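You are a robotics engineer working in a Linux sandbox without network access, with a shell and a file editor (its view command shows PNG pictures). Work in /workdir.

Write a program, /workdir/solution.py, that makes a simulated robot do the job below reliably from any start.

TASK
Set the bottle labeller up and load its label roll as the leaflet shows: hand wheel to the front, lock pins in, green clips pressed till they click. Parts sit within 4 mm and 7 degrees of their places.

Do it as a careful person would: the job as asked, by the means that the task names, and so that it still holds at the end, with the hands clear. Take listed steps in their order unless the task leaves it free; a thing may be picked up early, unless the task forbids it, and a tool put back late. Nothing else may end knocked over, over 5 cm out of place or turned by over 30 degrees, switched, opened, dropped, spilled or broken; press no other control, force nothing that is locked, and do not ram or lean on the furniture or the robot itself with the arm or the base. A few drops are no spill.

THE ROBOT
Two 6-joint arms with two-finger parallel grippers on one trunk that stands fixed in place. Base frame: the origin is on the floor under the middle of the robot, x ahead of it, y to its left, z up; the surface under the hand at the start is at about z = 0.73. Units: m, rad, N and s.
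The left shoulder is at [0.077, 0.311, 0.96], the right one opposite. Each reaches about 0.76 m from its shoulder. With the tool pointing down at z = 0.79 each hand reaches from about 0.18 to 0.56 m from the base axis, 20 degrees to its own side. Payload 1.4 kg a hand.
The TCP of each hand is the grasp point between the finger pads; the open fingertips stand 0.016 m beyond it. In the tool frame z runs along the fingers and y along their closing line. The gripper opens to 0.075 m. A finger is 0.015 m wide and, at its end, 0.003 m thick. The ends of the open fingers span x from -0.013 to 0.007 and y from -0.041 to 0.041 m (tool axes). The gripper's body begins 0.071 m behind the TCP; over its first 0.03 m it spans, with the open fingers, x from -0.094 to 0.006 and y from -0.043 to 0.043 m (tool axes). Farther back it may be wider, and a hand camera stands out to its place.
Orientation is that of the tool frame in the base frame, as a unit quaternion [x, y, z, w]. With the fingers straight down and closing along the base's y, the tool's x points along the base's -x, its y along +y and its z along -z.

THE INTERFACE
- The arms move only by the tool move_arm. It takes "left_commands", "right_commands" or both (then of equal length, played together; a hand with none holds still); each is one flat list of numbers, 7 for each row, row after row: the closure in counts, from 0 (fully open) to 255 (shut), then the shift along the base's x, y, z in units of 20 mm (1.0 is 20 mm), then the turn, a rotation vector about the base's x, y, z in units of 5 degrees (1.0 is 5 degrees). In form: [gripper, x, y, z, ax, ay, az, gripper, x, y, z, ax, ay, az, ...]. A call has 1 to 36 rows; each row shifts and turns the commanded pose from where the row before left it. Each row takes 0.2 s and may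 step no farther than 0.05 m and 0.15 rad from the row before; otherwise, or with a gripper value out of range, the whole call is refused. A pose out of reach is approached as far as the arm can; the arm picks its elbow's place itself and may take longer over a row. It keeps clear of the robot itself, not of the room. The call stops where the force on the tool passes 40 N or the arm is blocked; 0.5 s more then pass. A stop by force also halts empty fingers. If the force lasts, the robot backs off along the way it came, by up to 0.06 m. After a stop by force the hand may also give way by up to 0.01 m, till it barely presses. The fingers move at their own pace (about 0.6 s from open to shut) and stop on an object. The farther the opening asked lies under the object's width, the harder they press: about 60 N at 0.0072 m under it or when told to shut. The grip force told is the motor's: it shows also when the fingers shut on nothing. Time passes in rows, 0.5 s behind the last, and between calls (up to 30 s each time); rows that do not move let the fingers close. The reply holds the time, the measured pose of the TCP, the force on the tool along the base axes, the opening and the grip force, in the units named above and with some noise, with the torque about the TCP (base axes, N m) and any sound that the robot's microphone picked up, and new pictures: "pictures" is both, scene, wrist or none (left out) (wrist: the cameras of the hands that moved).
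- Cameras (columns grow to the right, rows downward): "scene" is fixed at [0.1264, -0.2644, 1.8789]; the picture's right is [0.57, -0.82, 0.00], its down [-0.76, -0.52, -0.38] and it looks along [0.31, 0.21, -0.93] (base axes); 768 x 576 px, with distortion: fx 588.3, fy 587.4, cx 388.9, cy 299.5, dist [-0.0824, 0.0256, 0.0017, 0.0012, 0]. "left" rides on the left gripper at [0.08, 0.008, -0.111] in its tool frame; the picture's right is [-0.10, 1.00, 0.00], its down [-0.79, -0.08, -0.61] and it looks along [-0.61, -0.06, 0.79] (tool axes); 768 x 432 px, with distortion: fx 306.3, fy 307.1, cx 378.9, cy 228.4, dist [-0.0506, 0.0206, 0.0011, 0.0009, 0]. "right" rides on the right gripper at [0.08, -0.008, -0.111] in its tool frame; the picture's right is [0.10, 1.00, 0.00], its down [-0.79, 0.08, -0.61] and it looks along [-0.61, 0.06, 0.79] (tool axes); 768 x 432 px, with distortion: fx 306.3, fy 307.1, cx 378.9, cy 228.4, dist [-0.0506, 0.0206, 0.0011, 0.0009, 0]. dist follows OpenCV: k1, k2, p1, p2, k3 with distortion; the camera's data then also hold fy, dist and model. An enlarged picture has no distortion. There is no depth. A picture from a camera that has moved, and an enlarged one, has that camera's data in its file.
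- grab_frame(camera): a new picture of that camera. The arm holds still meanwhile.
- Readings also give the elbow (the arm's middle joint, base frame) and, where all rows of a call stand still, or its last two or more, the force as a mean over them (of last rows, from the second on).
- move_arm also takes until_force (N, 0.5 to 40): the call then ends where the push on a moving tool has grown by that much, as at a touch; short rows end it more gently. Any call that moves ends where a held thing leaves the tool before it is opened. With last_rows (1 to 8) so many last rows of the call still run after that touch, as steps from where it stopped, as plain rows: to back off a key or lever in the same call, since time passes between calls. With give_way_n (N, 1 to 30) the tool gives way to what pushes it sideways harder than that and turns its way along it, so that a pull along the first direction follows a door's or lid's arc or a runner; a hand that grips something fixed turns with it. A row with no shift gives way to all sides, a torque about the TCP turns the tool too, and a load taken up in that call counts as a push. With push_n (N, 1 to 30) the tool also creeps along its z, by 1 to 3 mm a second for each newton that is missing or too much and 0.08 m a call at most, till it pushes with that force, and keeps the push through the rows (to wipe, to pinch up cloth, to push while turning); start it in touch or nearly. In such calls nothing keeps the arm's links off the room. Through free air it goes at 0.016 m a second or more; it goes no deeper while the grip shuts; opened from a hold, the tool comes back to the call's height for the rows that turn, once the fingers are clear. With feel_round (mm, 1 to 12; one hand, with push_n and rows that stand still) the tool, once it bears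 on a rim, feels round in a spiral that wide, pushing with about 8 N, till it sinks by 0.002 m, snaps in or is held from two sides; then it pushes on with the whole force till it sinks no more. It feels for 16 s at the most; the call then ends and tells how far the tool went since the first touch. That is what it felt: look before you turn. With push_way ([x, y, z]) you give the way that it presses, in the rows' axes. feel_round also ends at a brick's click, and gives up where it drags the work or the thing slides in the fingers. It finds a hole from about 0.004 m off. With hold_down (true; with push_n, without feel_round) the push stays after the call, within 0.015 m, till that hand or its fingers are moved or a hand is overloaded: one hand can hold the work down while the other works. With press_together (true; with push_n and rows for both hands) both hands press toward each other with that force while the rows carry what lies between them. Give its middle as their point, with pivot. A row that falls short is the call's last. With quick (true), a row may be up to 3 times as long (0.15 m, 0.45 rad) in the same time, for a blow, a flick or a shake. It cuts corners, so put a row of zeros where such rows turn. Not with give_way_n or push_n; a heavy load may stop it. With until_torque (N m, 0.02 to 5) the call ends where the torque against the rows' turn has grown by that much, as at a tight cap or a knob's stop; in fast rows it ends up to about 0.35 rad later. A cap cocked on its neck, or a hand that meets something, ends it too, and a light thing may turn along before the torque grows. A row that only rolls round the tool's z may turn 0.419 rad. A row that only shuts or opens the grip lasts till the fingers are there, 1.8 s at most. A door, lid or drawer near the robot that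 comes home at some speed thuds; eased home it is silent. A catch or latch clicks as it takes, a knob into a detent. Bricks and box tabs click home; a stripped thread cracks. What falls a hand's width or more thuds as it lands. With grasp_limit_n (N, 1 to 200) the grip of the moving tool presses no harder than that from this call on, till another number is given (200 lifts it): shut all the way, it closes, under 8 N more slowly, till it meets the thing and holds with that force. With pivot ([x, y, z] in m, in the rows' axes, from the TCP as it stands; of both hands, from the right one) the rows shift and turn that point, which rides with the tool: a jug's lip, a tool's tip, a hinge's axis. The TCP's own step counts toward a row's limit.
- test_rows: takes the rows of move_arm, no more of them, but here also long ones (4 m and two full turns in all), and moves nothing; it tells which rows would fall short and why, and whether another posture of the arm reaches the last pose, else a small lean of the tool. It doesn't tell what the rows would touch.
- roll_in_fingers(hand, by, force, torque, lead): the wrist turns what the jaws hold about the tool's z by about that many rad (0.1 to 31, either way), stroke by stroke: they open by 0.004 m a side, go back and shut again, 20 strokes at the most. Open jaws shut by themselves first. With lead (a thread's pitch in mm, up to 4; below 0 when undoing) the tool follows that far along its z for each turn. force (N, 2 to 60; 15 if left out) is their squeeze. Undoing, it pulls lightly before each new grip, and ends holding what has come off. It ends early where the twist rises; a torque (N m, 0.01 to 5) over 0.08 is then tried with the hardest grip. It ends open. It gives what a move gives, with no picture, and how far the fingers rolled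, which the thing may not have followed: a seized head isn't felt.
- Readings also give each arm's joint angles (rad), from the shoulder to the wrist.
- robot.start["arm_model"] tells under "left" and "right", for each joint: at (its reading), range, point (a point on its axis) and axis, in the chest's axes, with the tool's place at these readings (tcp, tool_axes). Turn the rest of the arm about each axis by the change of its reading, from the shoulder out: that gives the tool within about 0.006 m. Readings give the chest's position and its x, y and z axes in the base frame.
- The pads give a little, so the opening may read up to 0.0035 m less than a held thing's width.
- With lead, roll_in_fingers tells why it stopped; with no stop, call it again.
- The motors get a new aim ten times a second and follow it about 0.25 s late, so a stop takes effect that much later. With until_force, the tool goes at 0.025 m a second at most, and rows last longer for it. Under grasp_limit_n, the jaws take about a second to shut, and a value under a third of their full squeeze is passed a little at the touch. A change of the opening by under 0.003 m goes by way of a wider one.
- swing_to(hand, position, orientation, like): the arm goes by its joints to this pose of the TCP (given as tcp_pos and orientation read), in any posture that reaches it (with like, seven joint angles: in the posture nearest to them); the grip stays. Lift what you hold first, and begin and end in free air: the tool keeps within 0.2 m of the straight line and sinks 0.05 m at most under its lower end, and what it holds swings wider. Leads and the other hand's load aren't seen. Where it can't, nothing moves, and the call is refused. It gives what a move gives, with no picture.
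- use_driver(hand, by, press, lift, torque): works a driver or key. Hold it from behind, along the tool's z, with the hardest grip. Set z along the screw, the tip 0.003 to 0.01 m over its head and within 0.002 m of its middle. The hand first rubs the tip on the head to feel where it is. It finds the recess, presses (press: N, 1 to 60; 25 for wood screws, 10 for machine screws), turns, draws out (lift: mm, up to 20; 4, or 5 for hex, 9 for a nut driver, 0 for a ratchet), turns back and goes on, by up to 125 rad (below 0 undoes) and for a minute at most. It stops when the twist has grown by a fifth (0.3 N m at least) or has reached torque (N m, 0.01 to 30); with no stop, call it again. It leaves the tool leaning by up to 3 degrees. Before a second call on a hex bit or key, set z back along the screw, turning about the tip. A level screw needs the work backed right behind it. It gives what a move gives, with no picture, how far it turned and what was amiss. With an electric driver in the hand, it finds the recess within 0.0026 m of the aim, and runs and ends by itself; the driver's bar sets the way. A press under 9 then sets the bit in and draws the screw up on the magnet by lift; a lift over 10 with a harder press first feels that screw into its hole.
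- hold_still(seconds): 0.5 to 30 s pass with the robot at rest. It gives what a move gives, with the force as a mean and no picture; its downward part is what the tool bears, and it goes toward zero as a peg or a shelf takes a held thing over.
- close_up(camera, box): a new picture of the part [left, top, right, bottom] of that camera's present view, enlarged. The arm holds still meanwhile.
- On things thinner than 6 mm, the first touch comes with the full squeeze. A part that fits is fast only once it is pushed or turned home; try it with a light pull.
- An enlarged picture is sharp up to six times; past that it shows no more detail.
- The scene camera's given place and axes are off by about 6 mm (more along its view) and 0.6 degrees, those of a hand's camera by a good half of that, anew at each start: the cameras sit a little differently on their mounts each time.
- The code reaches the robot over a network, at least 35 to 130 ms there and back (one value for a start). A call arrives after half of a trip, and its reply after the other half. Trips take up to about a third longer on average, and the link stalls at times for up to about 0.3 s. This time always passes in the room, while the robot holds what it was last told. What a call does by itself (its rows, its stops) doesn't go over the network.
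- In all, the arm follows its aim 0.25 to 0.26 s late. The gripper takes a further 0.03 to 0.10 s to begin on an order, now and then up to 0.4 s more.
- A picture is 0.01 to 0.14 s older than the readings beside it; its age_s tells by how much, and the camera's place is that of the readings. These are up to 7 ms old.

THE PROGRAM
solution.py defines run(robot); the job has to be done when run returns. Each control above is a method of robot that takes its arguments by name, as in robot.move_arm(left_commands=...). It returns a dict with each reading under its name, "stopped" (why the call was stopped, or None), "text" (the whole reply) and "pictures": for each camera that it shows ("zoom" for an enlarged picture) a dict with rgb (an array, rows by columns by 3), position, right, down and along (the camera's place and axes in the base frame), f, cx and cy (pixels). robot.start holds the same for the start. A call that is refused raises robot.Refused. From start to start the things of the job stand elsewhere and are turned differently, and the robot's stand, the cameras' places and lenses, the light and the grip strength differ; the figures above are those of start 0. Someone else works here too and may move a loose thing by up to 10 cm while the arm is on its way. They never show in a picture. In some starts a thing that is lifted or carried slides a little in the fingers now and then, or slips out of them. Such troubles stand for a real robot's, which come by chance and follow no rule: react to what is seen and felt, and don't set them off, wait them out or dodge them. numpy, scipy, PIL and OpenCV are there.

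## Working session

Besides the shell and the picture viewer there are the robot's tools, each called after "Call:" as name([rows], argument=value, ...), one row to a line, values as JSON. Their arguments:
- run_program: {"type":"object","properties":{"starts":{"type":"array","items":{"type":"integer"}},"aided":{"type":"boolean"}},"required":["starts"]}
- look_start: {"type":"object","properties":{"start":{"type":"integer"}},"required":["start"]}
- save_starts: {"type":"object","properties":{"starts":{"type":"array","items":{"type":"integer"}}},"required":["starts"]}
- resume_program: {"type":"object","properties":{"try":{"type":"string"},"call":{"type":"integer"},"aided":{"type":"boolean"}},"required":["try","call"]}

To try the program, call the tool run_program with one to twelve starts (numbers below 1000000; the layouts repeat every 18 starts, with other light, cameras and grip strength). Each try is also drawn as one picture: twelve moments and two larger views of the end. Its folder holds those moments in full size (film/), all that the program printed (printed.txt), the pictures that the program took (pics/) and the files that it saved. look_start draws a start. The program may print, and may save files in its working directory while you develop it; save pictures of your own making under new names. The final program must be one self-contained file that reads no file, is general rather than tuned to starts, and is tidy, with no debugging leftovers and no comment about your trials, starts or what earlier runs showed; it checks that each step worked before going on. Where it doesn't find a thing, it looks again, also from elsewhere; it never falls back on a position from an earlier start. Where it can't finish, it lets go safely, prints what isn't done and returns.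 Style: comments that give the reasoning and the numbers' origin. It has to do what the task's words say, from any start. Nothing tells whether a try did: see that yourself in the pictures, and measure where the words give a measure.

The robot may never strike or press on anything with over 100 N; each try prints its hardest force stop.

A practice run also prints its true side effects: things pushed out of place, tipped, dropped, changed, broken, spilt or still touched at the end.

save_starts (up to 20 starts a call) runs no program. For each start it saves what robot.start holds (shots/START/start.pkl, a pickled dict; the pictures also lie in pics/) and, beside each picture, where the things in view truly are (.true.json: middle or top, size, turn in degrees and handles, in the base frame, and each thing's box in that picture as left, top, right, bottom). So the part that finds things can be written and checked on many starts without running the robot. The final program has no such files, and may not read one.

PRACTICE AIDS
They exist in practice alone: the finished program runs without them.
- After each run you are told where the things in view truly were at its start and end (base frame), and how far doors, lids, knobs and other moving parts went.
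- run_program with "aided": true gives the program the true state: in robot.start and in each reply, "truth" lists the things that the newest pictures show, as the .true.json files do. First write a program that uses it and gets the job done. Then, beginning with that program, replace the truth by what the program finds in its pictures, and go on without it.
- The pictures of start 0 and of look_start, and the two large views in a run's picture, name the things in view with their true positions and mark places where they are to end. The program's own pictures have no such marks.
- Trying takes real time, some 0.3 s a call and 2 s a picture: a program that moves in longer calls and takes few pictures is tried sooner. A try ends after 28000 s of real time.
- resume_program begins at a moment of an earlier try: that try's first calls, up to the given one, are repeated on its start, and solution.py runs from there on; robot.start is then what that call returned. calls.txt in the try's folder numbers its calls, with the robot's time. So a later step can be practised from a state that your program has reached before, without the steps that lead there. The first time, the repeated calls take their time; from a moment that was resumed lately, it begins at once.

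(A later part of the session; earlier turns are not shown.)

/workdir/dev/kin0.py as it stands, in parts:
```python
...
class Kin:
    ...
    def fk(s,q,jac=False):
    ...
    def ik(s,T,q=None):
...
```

View /workdir/pics/t.png

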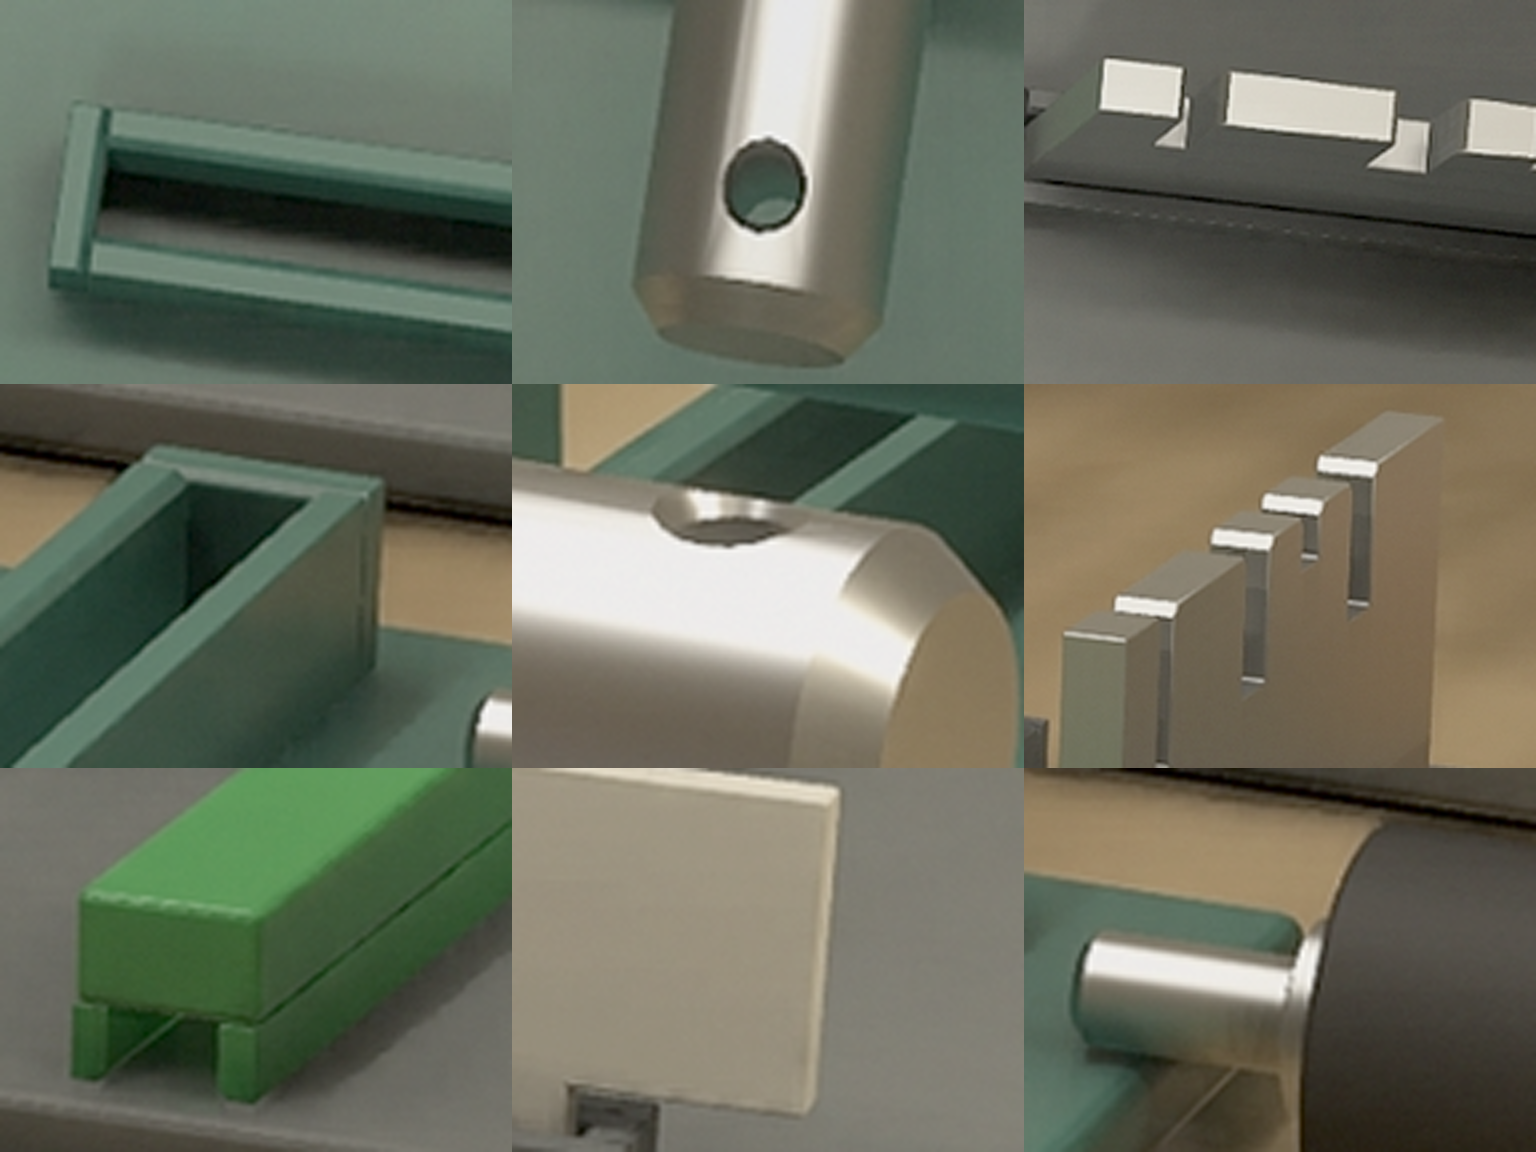

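```bash
cd /workdir/dev
python3 - <<'EOF'
import pickle,numpy as np
from kin0 import *
np.set_printoptions(precision=2,suppress=True,linewidth=200)
out,LOG,st=pickle.load(open('../runs/005_start5/log.pkl','rb'))
k=Kin(st['arm_model']['right'])
D=[];Tq=[]
for o,l in zip(out,LOG):
    r=l[3]; q=k.ik(o[3],o[2])[0]; q=(q+o[2])/2; F,J,_=k.fk(q,True)
    D.append(o[1]-q); Tq.append(-J.T@np.r_[r['right_force'],r['right_moment']])
D=np.array(D);Tq=np.array(Tq)
for j in range(6):
    a,b=np.polyfit(D[:,j],Tq[:,j],1); res=Tq[:,j]-a*D[:,j]-b
    print(j,'kp %.1f off %.1f mrad resid %.3f Nm = %.1f mrad'%(a,-b/a*1e3,res.std(),res.std()/a*1e3),'tau range',Tq[:,j].min().round(2),Tq[:,j].max().round(2))
import matplotlib
EOF
```

```text
0 kp 32.4 off -0.6 mrad resid 0.257 Nm = 7.9 mrad tau range -0.58 0.79
1 kp -2.9 off -53.4 mrad resid 0.593 Nm = -201.6 mrad tau range -1.68 1.22
2 kp 104.6 off -5.7 mrad resid 0.810 Nm = 7.7 mrad tau range -3.03 2.2
3 kp -9.2 off 12.4 mrad resid 0.868 Nm = -93.8 mrad tau range -2.19 1.7
4 kp 2.7 off -0.7 mrad resid 0.095 Nm = 34.8 mrad tau range -0.25 0.22
5 kp 7.2 off 4.6 mrad resid 0.075 Nm = 10.3 mrad tau range -0.2 0.24Traceback (most recent call last):
  File "<stdin>", line 14, in <module>
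ModuleNotFoundError: No module named 'matplotlib'
```

```bash
cd /workdir; ls; ls src dev runs; wc -l src/* dev/*.py
```

```text
dev
mont.py
pics
rect.py
runs
shots
solution.py
src
start0
dev:
P.json
ba.py
kin0.py
lib.py
m1.py
m2.py
m3.py
m4.py
mot0.py
pm.py
tile.py
wv.pkl

runs:
001_start0
003_start0
004_start13
004_start14
004_start7
004_start9
005_start5
006_start5
007_start9

src:
10_geom.py
20_shape.py
40_vision.py
   85 src/10_geom.py
  131 src/20_shape.py
  242 src/40_vision.py
   37 dev/ba.py
   47 dev/kin0.py
   15 dev/lib.py
   25 dev/m1.py
   20 dev/m2.py
   31 dev/m3.py
   30 dev/m4.py
   32 dev/mot0.py
   96 dev/pm.py
   14 dev/tile.py
  805 total
```

```bash
cd /workdir; cat src/10_geom.py src/20_shape.py
```

```text
from functools import cached_property

import numpy as np
import cv2
from scipy.spatial import ConvexHull
from scipy.spatial.transform import Rotation

MM = 0.001
DEG = np.pi / 180
EX, EY, EZ = np.eye(3)


# ---------------------------------------------------------------------------------------------
# Poses (4 x 4 matrices)
# ---------------------------------------------------------------------------------------------

def unit(v):
    v = np.asarray(v, float)
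    return v / np.maximum(np.linalg.norm(v, axis=-1, keepdims=True), 1e-12)


def rot(vector):
    return cv2.Rodrigues(np.asarray(vector, float))[0]


def rotvec(matrix):
    return Rotation.from_matrix(matrix).as_rotvec()


def pose(position=(0, 0, 0), rotation=None):
    T = np.eye(4)
    T[:3, 3] = position
    if rotation is not None:
        T[:3, :3] = rotation
    return T


def inv(T):
    return pose(-T[:3, :3].T @ T[:3, 3], T[:3, :3].T)


def apply(T, points):
    return np.asarray(points, float) @ T[:3, :3].T + T[:3, 3]


def shifted(T, by):
    return pose(T[:3, 3] + by, T[:3, :3])


def twist(delta, pivot):
    """The motion that turns by delta[3:] about the pivot and shifts by delta[:3]."""
    R = rot(delta[3:])
    return pose(pivot + delta[:3] - R @ pivot, R)


def difference(T, start):
    """Shift and turn, in the outer frame, that lead from start to T."""
    return np.r_[T[:3, 3] - start[:3, 3], rotvec(T[:3, :3] @ start[:3, :3].T)]


def moved(T, delta):
    return twist(delta, T[:3, 3]) @ T


def skew(v):
    return np.array([[0, -v[2], v[1]], [v[2], 0, -v[0]], [-v[1], v[0], 0.0]])


def turn_between(a, b):
    """The smallest rotation that takes direction a to direction b."""
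    axis = np.cross(a, b)
    return rot(unit(axis) * np.arctan2(np.linalg.norm(axis), np.dot(a, b)))


def angle_between(a, b):
    return np.arctan2(np.linalg.norm(np.cross(a, b)), np.dot(a, b))


def spread(shift_mm, turn_deg, axes=None):
    """Covariance of a pose from standard deviations along and about the given axes."""
    sigma = np.r_[np.broadcast_to(shift_mm, 3) * MM, np.broadcast_to(turn_deg, 3) * DEG]
    B = np.kron(np.eye(2), np.eye(3) if axes is None else axes)
    return B @ np.diag(sigma ** 2) @ B.T


# ---------------------------------------------------------------------------------------------
# Shapes: the edges that a camera sees of a thing, and convex solids that hide and obstruct
# ---------------------------------------------------------------------------------------------

class Shape:
    """Built in millimetres, stored in metres."""
    STEP = 1.0      # mm between edge samples

    def __init__(self):
        self.edges = np.zeros((0, 13))      # point, tangent, both face normals, colour
        self.mantles = np.zeros((0, 9))     # point on the axis, axis, radius, slope, colour
        self.solids = []                    # planes (normal, offset), centre, bounding radius

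    def _add(self, points, tangent, normal1, normal2, colour):
        columns = [np.broadcast_to(c, points.shape) for c in (tangent, normal1, normal2)]
        rows = np.column_stack([points * MM, *columns, np.full(len(points), colour)])
        self.edges = np.vstack([self.edges, rows])

    def _fractions(self, length):
        count = max(int(length / self.STEP + 0.37), 1)
        return (np.arange(count)[:, None] + 0.5) / count

    def line(self, a, b, normal1, normal2, colour=0):
        a, b = np.array(a, float), np.array(b, float)
        points = a + (b - a) * self._fractions(np.linalg.norm(b - a))
        self._add(points, unit(b - a), normal1, normal2, colour)
        return self

    def solid(self, corners):
        corners = np.array(corners, float) * MM
        planes = np.unique(ConvexHull(corners).equations.round(7), axis=0)
        centre = (corners.min(0) + corners.max(0)) / 2
        self.solids.append((planes, centre, np.linalg.norm(corners - centre, axis=1).max()))
        return self

    def block(self, *spans):
        return self.solid([(x, y, z) for x in spans[0] for y in spans[1] for z in spans[2]])

    def prism(self, outline, axis, span, colour=0, hollow=False):
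        """The edges of an anticlockwise outline, in the two axes after `axis`, drawn out over span."""
        u, v, w = np.roll(np.eye(3), -axis - 1, axis=0)
        corners = np.array([a * u + b * v for a, b in outline])
        following = np.roll(corners, -1, axis=0)
        normals = unit(np.cross(following - corners, w)) * (-1 if hollow else 1)
        for a, b, normal, before in zip(corners, following, normals, np.roll(normals, 1, axis=0)):
            self.line(a + span[0] * w, b + span[0] * w, normal, w if hollow else -w, colour)
            self.line(a + span[1] * w, b + span[1] * w, normal, w, colour)
            self.line(a + span[0] * w, a + span[1] * w, normal, before, colour)
        return self

    def box(self, x, y, z, colour=0):
        self.prism([(x[0], y[0]), (x[1], y[0]), (x[1], y[1]), (x[0], y[1])], 2, z, colour)
        return self.block(x, y, z)

    def socket(self, centre, inner, wall, z, colour=0):
        """A rectangular frame that stands on a plate."""
        def outline(half):
            return np.array(centre) + half * np.array([(-1, -1), (1, -1), (1, 1), (-1, 1)])
        inside, outside = outline(np.array(inner) / 2), outline(np.array(inner) / 2 + wall)
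        self.prism(outside, 2, z, colour).prism(inside, 2, z, colour, hollow=True)
        for k in (0, 2):
            self.block((outside[k, 0], inside[k, 0]), outside[::2, 1], z)
            self.block(outside[::2, 0], (outside[k, 1], inside[k, 1]), z)
        return self

    def ring(self, centre, axis, radius, slant1, slant2, colour=0):
        """A circular edge; the slants are its faces' normals as (axial, radial)."""
        u, v, w = np.roll(np.eye(3), -axis - 1, axis=0)
        phi = 2 * np.pi * self._fractions(2 * np.pi * radius)
        out = np.cos(phi) * u + np.sin(phi) * v
        self._add(centre + radius * out, np.cross(w, out), slant1[0] * w + slant1[1] * out,
                  slant2[0] * w + slant2[1] * out, colour)
        return self

    def lathe(self, profile, centre=(0, 0, 0), axis=0, colour=0):
        """A turned body from its profile of (position along the axis, radius)."""
        u, v, w = np.roll(np.eye(3), -axis - 1, axis=0)
        profile = np.array([(profile[0][0], 0), *profile, (profile[-1][0], 0)], float)
        slants = unit(np.diff(profile, axis=0))[:, ::-1] * (-1, 1)
        for (at, radius), before, after in zip(profile[1:-1], slants, slants[1:]):
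            self.ring(centre + at * w, axis, radius, before, after, colour)
        phi = np.arange(16)[:, None] * np.pi / 8
        for a, b in zip(profile[1:-1], profile[2:-1]):
            if b[0] > a[0]:
                at, radius = (a + (b - a) * self._fractions(b[0] - a[0])).T
                rest = np.tile([(b[1] - a[1]) / (b[0] - a[0]), colour], (len(at), 1))
                rows = [(centre + at[:, None] * w) * MM, np.tile(w, (len(at), 1)), radius * MM, rest]
                self.mantles = np.vstack([self.mantles, np.column_stack(rows)])
                self.solid(np.vstack([centre + s * w + r * (np.cos(phi) * u + np.sin(phi) * v)
                                      for s, r in (a, b)]))
        return self

    def samples(self, eye):
        """Edge samples as seen from the eye: point, tangent, outward direction where the edge is an
        outline (else zero), colour, and whether any of its faces is turned to the eye."""
        point, tangent, n1, n2 = np.split(self.edges[:, :12], 4, axis=1)
        front1, front2 = (((eye - point) * n).sum(1) > 0 for n in (n1, n2))
        parts = [(point, tangent, unit(n1 + n2) * (front1 != front2)[:, None], self.edges[:, 12],
                  front1 | front2)]
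        middle, axis, (radius, slope, colour) = self.mantles[:, :3], self.mantles[:, 3:6], self.mantles[:, 6:].T
        along = ((eye - middle) * axis).sum(1)
        across = eye - middle - along[:, None] * axis
        cos = (radius + slope * along) / np.maximum(np.linalg.norm(across, axis=1), 1e-9)
        sin = np.sqrt(np.maximum(1 - cos ** 2, 0))
        for side in (-1, 1):
            out = cos[:, None] * unit(across) + side * sin[:, None] * np.cross(axis, unit(across))
            parts.append((middle + radius[:, None] * out, unit(axis + slope[:, None] * out), out, colour,
                          np.abs(cos) < 1))
        return [np.concatenate(column) for column in zip(*parts)]

    def hides(self, points, eye, margin):
        """Which points lie behind the solids, grown by the margin?"""
        hidden = np.zeros(len(points), bool)
        ray = points - eye
        length2 = (ray * ray).sum(1)
        for planes, centre, radius in self.solids:
            nearest = np.clip(ray @ (centre - eye) / length2, 0, 1)[:, None] * ray + eye - centre
            near = np.flatnonzero(((nearest * nearest).sum(1) < (radius + abs(margin)) ** 2) & ~hidden)
            if len(near):
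                start = planes[:, :3] @ eye + planes[:, 3] - margin
                rate = ray[near] @ planes[:, :3].T + 1e-12
                cross = -start / rate
                enter = np.where(rate < 0, cross, 0).max(1)
                hidden[near] = np.maximum(enter, 0) < np.minimum(np.where(rate > 0, cross, 1).min(1), 1)
        return hidden

    def distance(self, points):
        """How far each point is from the solids; near corners a little less than the truth."""
        return np.min([(points @ planes[:, :3].T + planes[:, 3]).max(1) for planes, _, _ in self.solids], axis=0)
```

```bash
cd /workdir; cat src/40_vision.py
```

```text
# ---------------------------------------------------------------------------------------------
# Vision: shapes are fitted to the edges and colours of a picture
# ---------------------------------------------------------------------------------------------

class Picture:
    BINS = 8        # edge directions told apart

    def __init__(self, data):
        axes = np.column_stack([data['right'], data['down'], data['along']])
        self.given = pose(data['position'], Rotation.from_matrix(axes).as_matrix())
        self.rgb = np.ascontiguousarray(data['rgb'])
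        self.size = np.array(self.rgb.shape[1::-1])
        self.focal = np.array([data['f'], data.get('fy', data['f'])], float)
        self.centre = np.array([data['cx'], data['cy']], float)
        self.dist = np.array(data.get('dist', np.zeros(5)), float)
        self.masks = {}

    def project(self, points):
        """Pixels of points in the camera's frame; what is behind it lands outside the picture."""
        depth = np.maximum(points[..., 2], 1e-3)
        x, y = (np.clip(points[..., k] / depth, -2, 2) for k in (0, 1))
        k1, k2, p1, p2 = self.dist[:4]
        r2 = x * x + y * y
        gain = 1 + (k1 + k2 * r2) * r2
        bent = [x * gain + 2 * p1 * x * y + p2 * (r2 + 2 * x * x),
                y * gain + 2 * p2 * x * y + p1 * (r2 + 2 * y * y)]
        return np.stack(bent, -1) * self.focal + self.centre

    def rays(self, pixels):
        K = np.array([[self.focal[0], 0, self.centre[0]], [0, self.focal[1], self.centre[1]], [0, 0, 1]])
        flat = cv2.undistortPoints(np.asarray(pixels, float).reshape(-1, 1, 2), K, self.dist)[:, 0]
        return np.column_stack([flat, np.ones(len(flat))])

    def inside(self, pixels, border=3):
        return ((pixels >= border) & (pixels < self.size - 1 - border)).all(-1)

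    @cached_property
    def gradients(self):
        """Slopes of log brightness and of two colour ratios: they don't change with the exposure."""
        smooth = cv2.GaussianBlur(self.rgb.astype(np.float32), (0, 0), 0.9)
        r, g, b = cv2.split(np.log(smooth + 0.2 * smooth.mean()))
        channels = cv2.merge([0.3 * r + 0.55 * g + 0.15 * b, r - g, 0.8 * (b - g)])
        return [cv2.Scharr(channels, cv2.CV_32F, *order) / 32 for order in ((1, 0), (0, 1))]

    @cached_property
    def grain(self):
        """The slope that noise alone gives: most of a picture is smooth."""
        gx, gy = (g[::3, ::3] for g in self.gradients)
        return max(float(np.sqrt(np.median((gx * gx + gy * gy).sum(2)))), 0.003)

    @cached_property
    def edge_distances(self):
        """For each direction, how far every pixel is from the nearest edge that runs that way."""
        gx, gy = self.gradients
        xx, yy, xy = ((a * b).sum(2) for a, b in ((gx, gx), (gy, gy), (gx, gy)))
        angle = 0.5 * np.arctan2(2 * xy, xx - yy)
        slope = np.sqrt(xx + yy) * (100 / self.grain)
        dx, dy = (np.clip(slope * f(angle), -3e4, 3e4).astype(np.int16) for f in (np.cos, np.sin))
        edges = cv2.Canny(dx, dy, 220, 350, L2gradient=True) > 0
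        turn = angle * self.BINS / np.pi
        maps = []
        for k in range(self.BINS):
            alike = np.abs((turn - k + self.BINS / 2) % self.BINS - self.BINS / 2) < 0.95
            maps.append(cv2.distanceTransform((~(edges & alike)).astype(np.uint8), cv2.DIST_L2, 3))
        return np.minimum(np.stack(maps), 1e3)

    @cached_property
    def hsv(self):
        """Hue (degrees), saturation, and brightness as a multiple of the picture's bright parts."""
        smooth = cv2.GaussianBlur(self.rgb.astype(np.float32), (0, 0), 0.8)
        hue, saturation, value = cv2.split(cv2.cvtColor(smooth, cv2.COLOR_RGB2HSV))
        return hue, saturation, value / np.percentile(value[::4, ::4], 85)

    def mask(self, colour):
        if colour not in self.masks:
            hue, saturation, value = self.hsv
            (middle, width), (pale, rich), (dark, bright) = COLOURS[colour]
            self.masks[colour] = ((np.abs((hue - middle + 180) % 360 - 180) <= width)
                                  & (saturation >= pale) & (saturation <= rich)
                                  & (value >= dark) & (value <= bright))
        return self.masks[colour]


class Body:
    def __init__(self, shape, T, margin=0.7 * MM):
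        self.shape, self.T = shape, T
        self.margin = margin        # how much more than itself it may hide of other things

    def at(self, T):
        return Body(self.shape, T, self.margin)


class Marks:
    """The visible edge samples of some bodies in one picture, in the camera's frame."""

    def __init__(self, picture, camera, bodies, others, spacing, most):
        eye = camera[:3, 3]
        columns = []
        for body in bodies:
            point, tangent, out, colour, faced = body.shape.samples(apply(inv(body.T), eye))
            T = inv(camera) @ body.T
            columns.append((apply(T, point[faced]), tangent[faced] @ T[:3, :3].T,
                            out[faced] @ T[:3, :3].T, colour[faced]))
        point, tangent, out, colour = (np.concatenate(c) for c in zip(*columns))
        pixel = picture.project(point)
        run = picture.project(point + Shape.STEP * MM * tangent) - pixel
        length = np.linalg.norm(run, axis=1) * (picture.inside(pixel) & (point[:, 2] > 0.03))
        spacing = max(spacing, length.sum() / (1.6 * most))
        keep = np.flatnonzero(np.diff(np.floor(np.cumsum(length) / spacing), prepend=0) > 0)
        for body in [*bodies, *others]:
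            margin = -0.3 * MM if body in bodies else body.margin
            T = inv(body.T) @ camera
            keep = keep[~body.shape.hides(apply(T, point[keep]), T[:3, 3], margin)]
        self.picture, self.point, self.pixel = picture, point[keep], pixel[keep]
        self.normal = unit(run[keep])[:, ::-1] * (1, -1)
        side = ((picture.project(self.point + MM * out[keep]) - self.pixel) * self.normal).sum(1)
        self.normal[side < 0] *= -1
        self.colour = np.where(side != 0, colour[keep], 0).astype(int)

    def jacobian(self, pivot):
        """How the samples move across their edges, in pixels, for a shift and a turn about the pivot."""
        n = self.normal * self.picture.focal / self.point[:, 2:]
        g = np.column_stack([n, -(n * self.point[:, :2]).sum(1) / self.point[:, 2]])
        return np.hstack([g, np.cross(self.point - pivot, g)])

    def scores(self, deltas, pivot, blur):
        """Mean agreement with the picture, 0 to about 1, for each of many trial motions."""
        R = Rotation.from_rotvec(deltas[:, 3:]).as_matrix().astype(np.float32)
        points = (self.point - pivot).astype(np.float32) @ R.transpose(0, 2, 1)
        pixel = self.picture.project(points + (pivot + deltas[:, None, :3]).astype(np.float32))

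        def index(at):
            at = np.clip(at + 0.5, 0, self.picture.size - 1).astype(np.int32)
            return at[..., 1], at[..., 0]

        bins = np.round(np.arctan2(self.normal[:, 1], self.normal[:, 0]) * Picture.BINS / np.pi)
        distance = self.picture.edge_distances[(bins.astype(int) % Picture.BINS, *index(pixel))]
        score = np.exp(-0.5 * (distance / blur) ** 2)
        for colour in set(self.colour) - {0}:
            own = self.colour == colour
            mask, step = self.picture.mask(colour), self.normal[own] * np.clip(blur, 2.5, 6)
            within, beyond = (mask[index(pixel[:, own] + side * step)] for side in (-1, 1))
            score[:, own] += within * (1 - 0.5 * beyond) - 0.5
        return np.where(self.picture.inside(pixel), score, 0.2).mean(1)

    def crossings(self, reach):
        """Edges across each sample's normal: their offsets in pixels and their strengths, 0 to 1."""
        steps = np.arange(-reach - 1, reach + 2)
        tangent = self.normal[:, ::-1] * (1, -1)
        line = self.pixel[:, None] + steps[:, None] * self.normal[:, None]
        gx, gy = (sum(cv2.remap(g, (line + s * tangent[:, None]).astype(np.float32), None, cv2.INTER_LINEAR)
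                      for s in (-1.5, 0, 1.5)) / 3 for g in self.picture.gradients)
        across, along = (np.linalg.norm(gx * d[:, :1, None] + gy * d[:, 1:, None], axis=2)
                         for d in (self.normal, tangent))
        before, here, after = across[:, :-2], across[:, 1:-1], across[:, 2:]
        peak = (here > before) & (here >= after) & (along[:, 1:-1] < 0.6 * here)
        offset = steps[1:-1] + 0.5 * (before - after) / np.minimum(before - 2 * here + after, -1e-9)
        rise = np.maximum(here / self.picture.grain - 1.5, 0)
        return np.where(peak, offset, 0), peak * rise / (rise + 3)


class View:
    """Pictures taken from one place, the camera's pose, and the bodies that ride with the camera."""
    SCATTER = 2.0       # px; an edge is found to 0.5 px, but neighbouring samples share their bias

    def __init__(self, pictures, camera, riders=()):
        self.pictures, self.camera, self.riders = pictures, camera, list(riders)

    def _frame(self, bodies, covariance, pivot):
        pivot = bodies[0].T[:3, 3] if pivot is None else pivot
        B = np.kron(np.eye(2), self.camera[:3, :3])
        return apply(inv(self.camera), pivot), B, B.T @ covariance @ B

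    def _marks(self, picture, bodies, motion, others, spacing, most):
        placed = [body.at(self.camera @ motion @ inv(self.camera) @ body.T) for body in bodies]
        return Marks(picture, self.camera, placed, [*others, *self.riders], spacing, most)

    def search(self, bodies, covariance, others=(), pivot=None, picture=0):
        """The rigid motion of the bodies, within the covariance, that matches the picture best, and its
        score. Random trials are narrowed down as the edges are blurred less and less."""
        pivot, _, prior = self._frame(bodies, covariance, pivot)
        marks = self._marks(self.pictures[picture], bodies, np.eye(4), others, 3, 220)
        if len(marks.point) < 12:
            return np.eye(4), 0.0
        rng = np.random.default_rng(0)
        J = marks.jacobian(pivot)
        stiffness, weight = J.T @ J / len(J), np.linalg.inv(prior)
        wander = np.sqrt(np.trace(stiffness @ prior))
        blurs = [b for b in (9, 6, 4, 2.7) if b < wander / 1.5] + [1.8, 1.3]

        def rate(deltas, blur):
            return marks.scores(deltas, pivot, blur) - 0.003 * ((deltas @ weight) * deltas).sum(1)

        best = rng.standard_normal((int(np.clip(80 * wander, 200, 2500)), 6)) @ np.linalg.cholesky(prior).T
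        best[0] = 0
        best = best[np.argsort(-rate(best, blurs[0]))]
        for level, blur in enumerate(blurs):
            best = best[:max(24 >> level, 4)]
            root = np.linalg.cholesky(np.linalg.inv(2 * weight + stiffness * 8 / blur ** 2))
            for _ in range(4):
                trials = best[:, None] + rng.standard_normal((len(best), 24, 6)) @ root.T
                trials[:, 0] = best
                rates = rate(trials.reshape(-1, 6), blur).reshape(len(best), -1)
                best = trials[np.arange(len(best)), rates.argmax(1)][np.argsort(-rates.max(1))]
        return self.camera @ twist(best[0], pivot) @ inv(self.camera), float(rates.max())

    def refine(self, bodies, covariance, others=(), pivot=None, start=None):
        """Robust least squares on the edges. Returns the motion, its covariance, the share of the samples
        that lie on an edge, and their number."""
        pivot, B, prior = self._frame(bodies, covariance, pivot)
        weight = np.linalg.inv(prior)
        delta = np.zeros(6)
        if start is not None:
            motion = inv(self.camera) @ start @ self.camera
            delta = np.r_[apply(motion, pivot) - pivot, rotvec(motion[:3, :3])]
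        for widths in ((3, 2.2, 1.6), (1.6, 1.3, 1.1), (1.1, 1.1)):
            marks = [self._marks(p, bodies, twist(delta, pivot), others, 3, 700) for p in self.pictures]
            marks = [m for m in marks if len(m.point)]
            if sum(len(m.point) for m in marks) < 12:
                return np.eye(4), covariance, 0.0, 0
            J = np.vstack([m.jacobian(pivot + delta[:3]) for m in marks])
            offset, strength = (np.vstack(c) for c in zip(*(m.crossings(7) for m in marks)))
            # Bevels and model errors grow with the magnification: allow 0.25 mm for them.
            slack = np.concatenate([np.hypot(0.9, 0.25 * MM * m.picture.focal[0] / m.point[:, 2]) for m in marks])
            step, rows = np.zeros(6), np.arange(len(J))
            for width in widths:
                miss = (offset - (J @ step)[:, None]) / (width * slack[:, None])
                merit = strength * np.exp(-0.5 * miss ** 2)
                choice = merit.argmax(1)
                w = merit[rows, choice] / (self.SCATTER * slack) ** 2
                information = weight + J.T @ (J * w[:, None])
                step = np.linalg.solve(information, J.T @ (w * offset[rows, choice]) - weight @ delta)
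            delta = np.r_[delta[:3] + step[:3], rotvec(rot(step[3:]) @ rot(delta[3:]))]
        share = float(np.mean(merit[rows, choice] > 0.15))
        return (self.camera @ twist(delta, pivot) @ inv(self.camera),
                B @ np.linalg.inv(information) @ B.T, share, len(J))

    def fit(self, bodies, covariance, others=(), pivot=None):
        start, _ = self.search(bodies, covariance, others, pivot)
        return self.refine(bodies, covariance, others, pivot, start)
```

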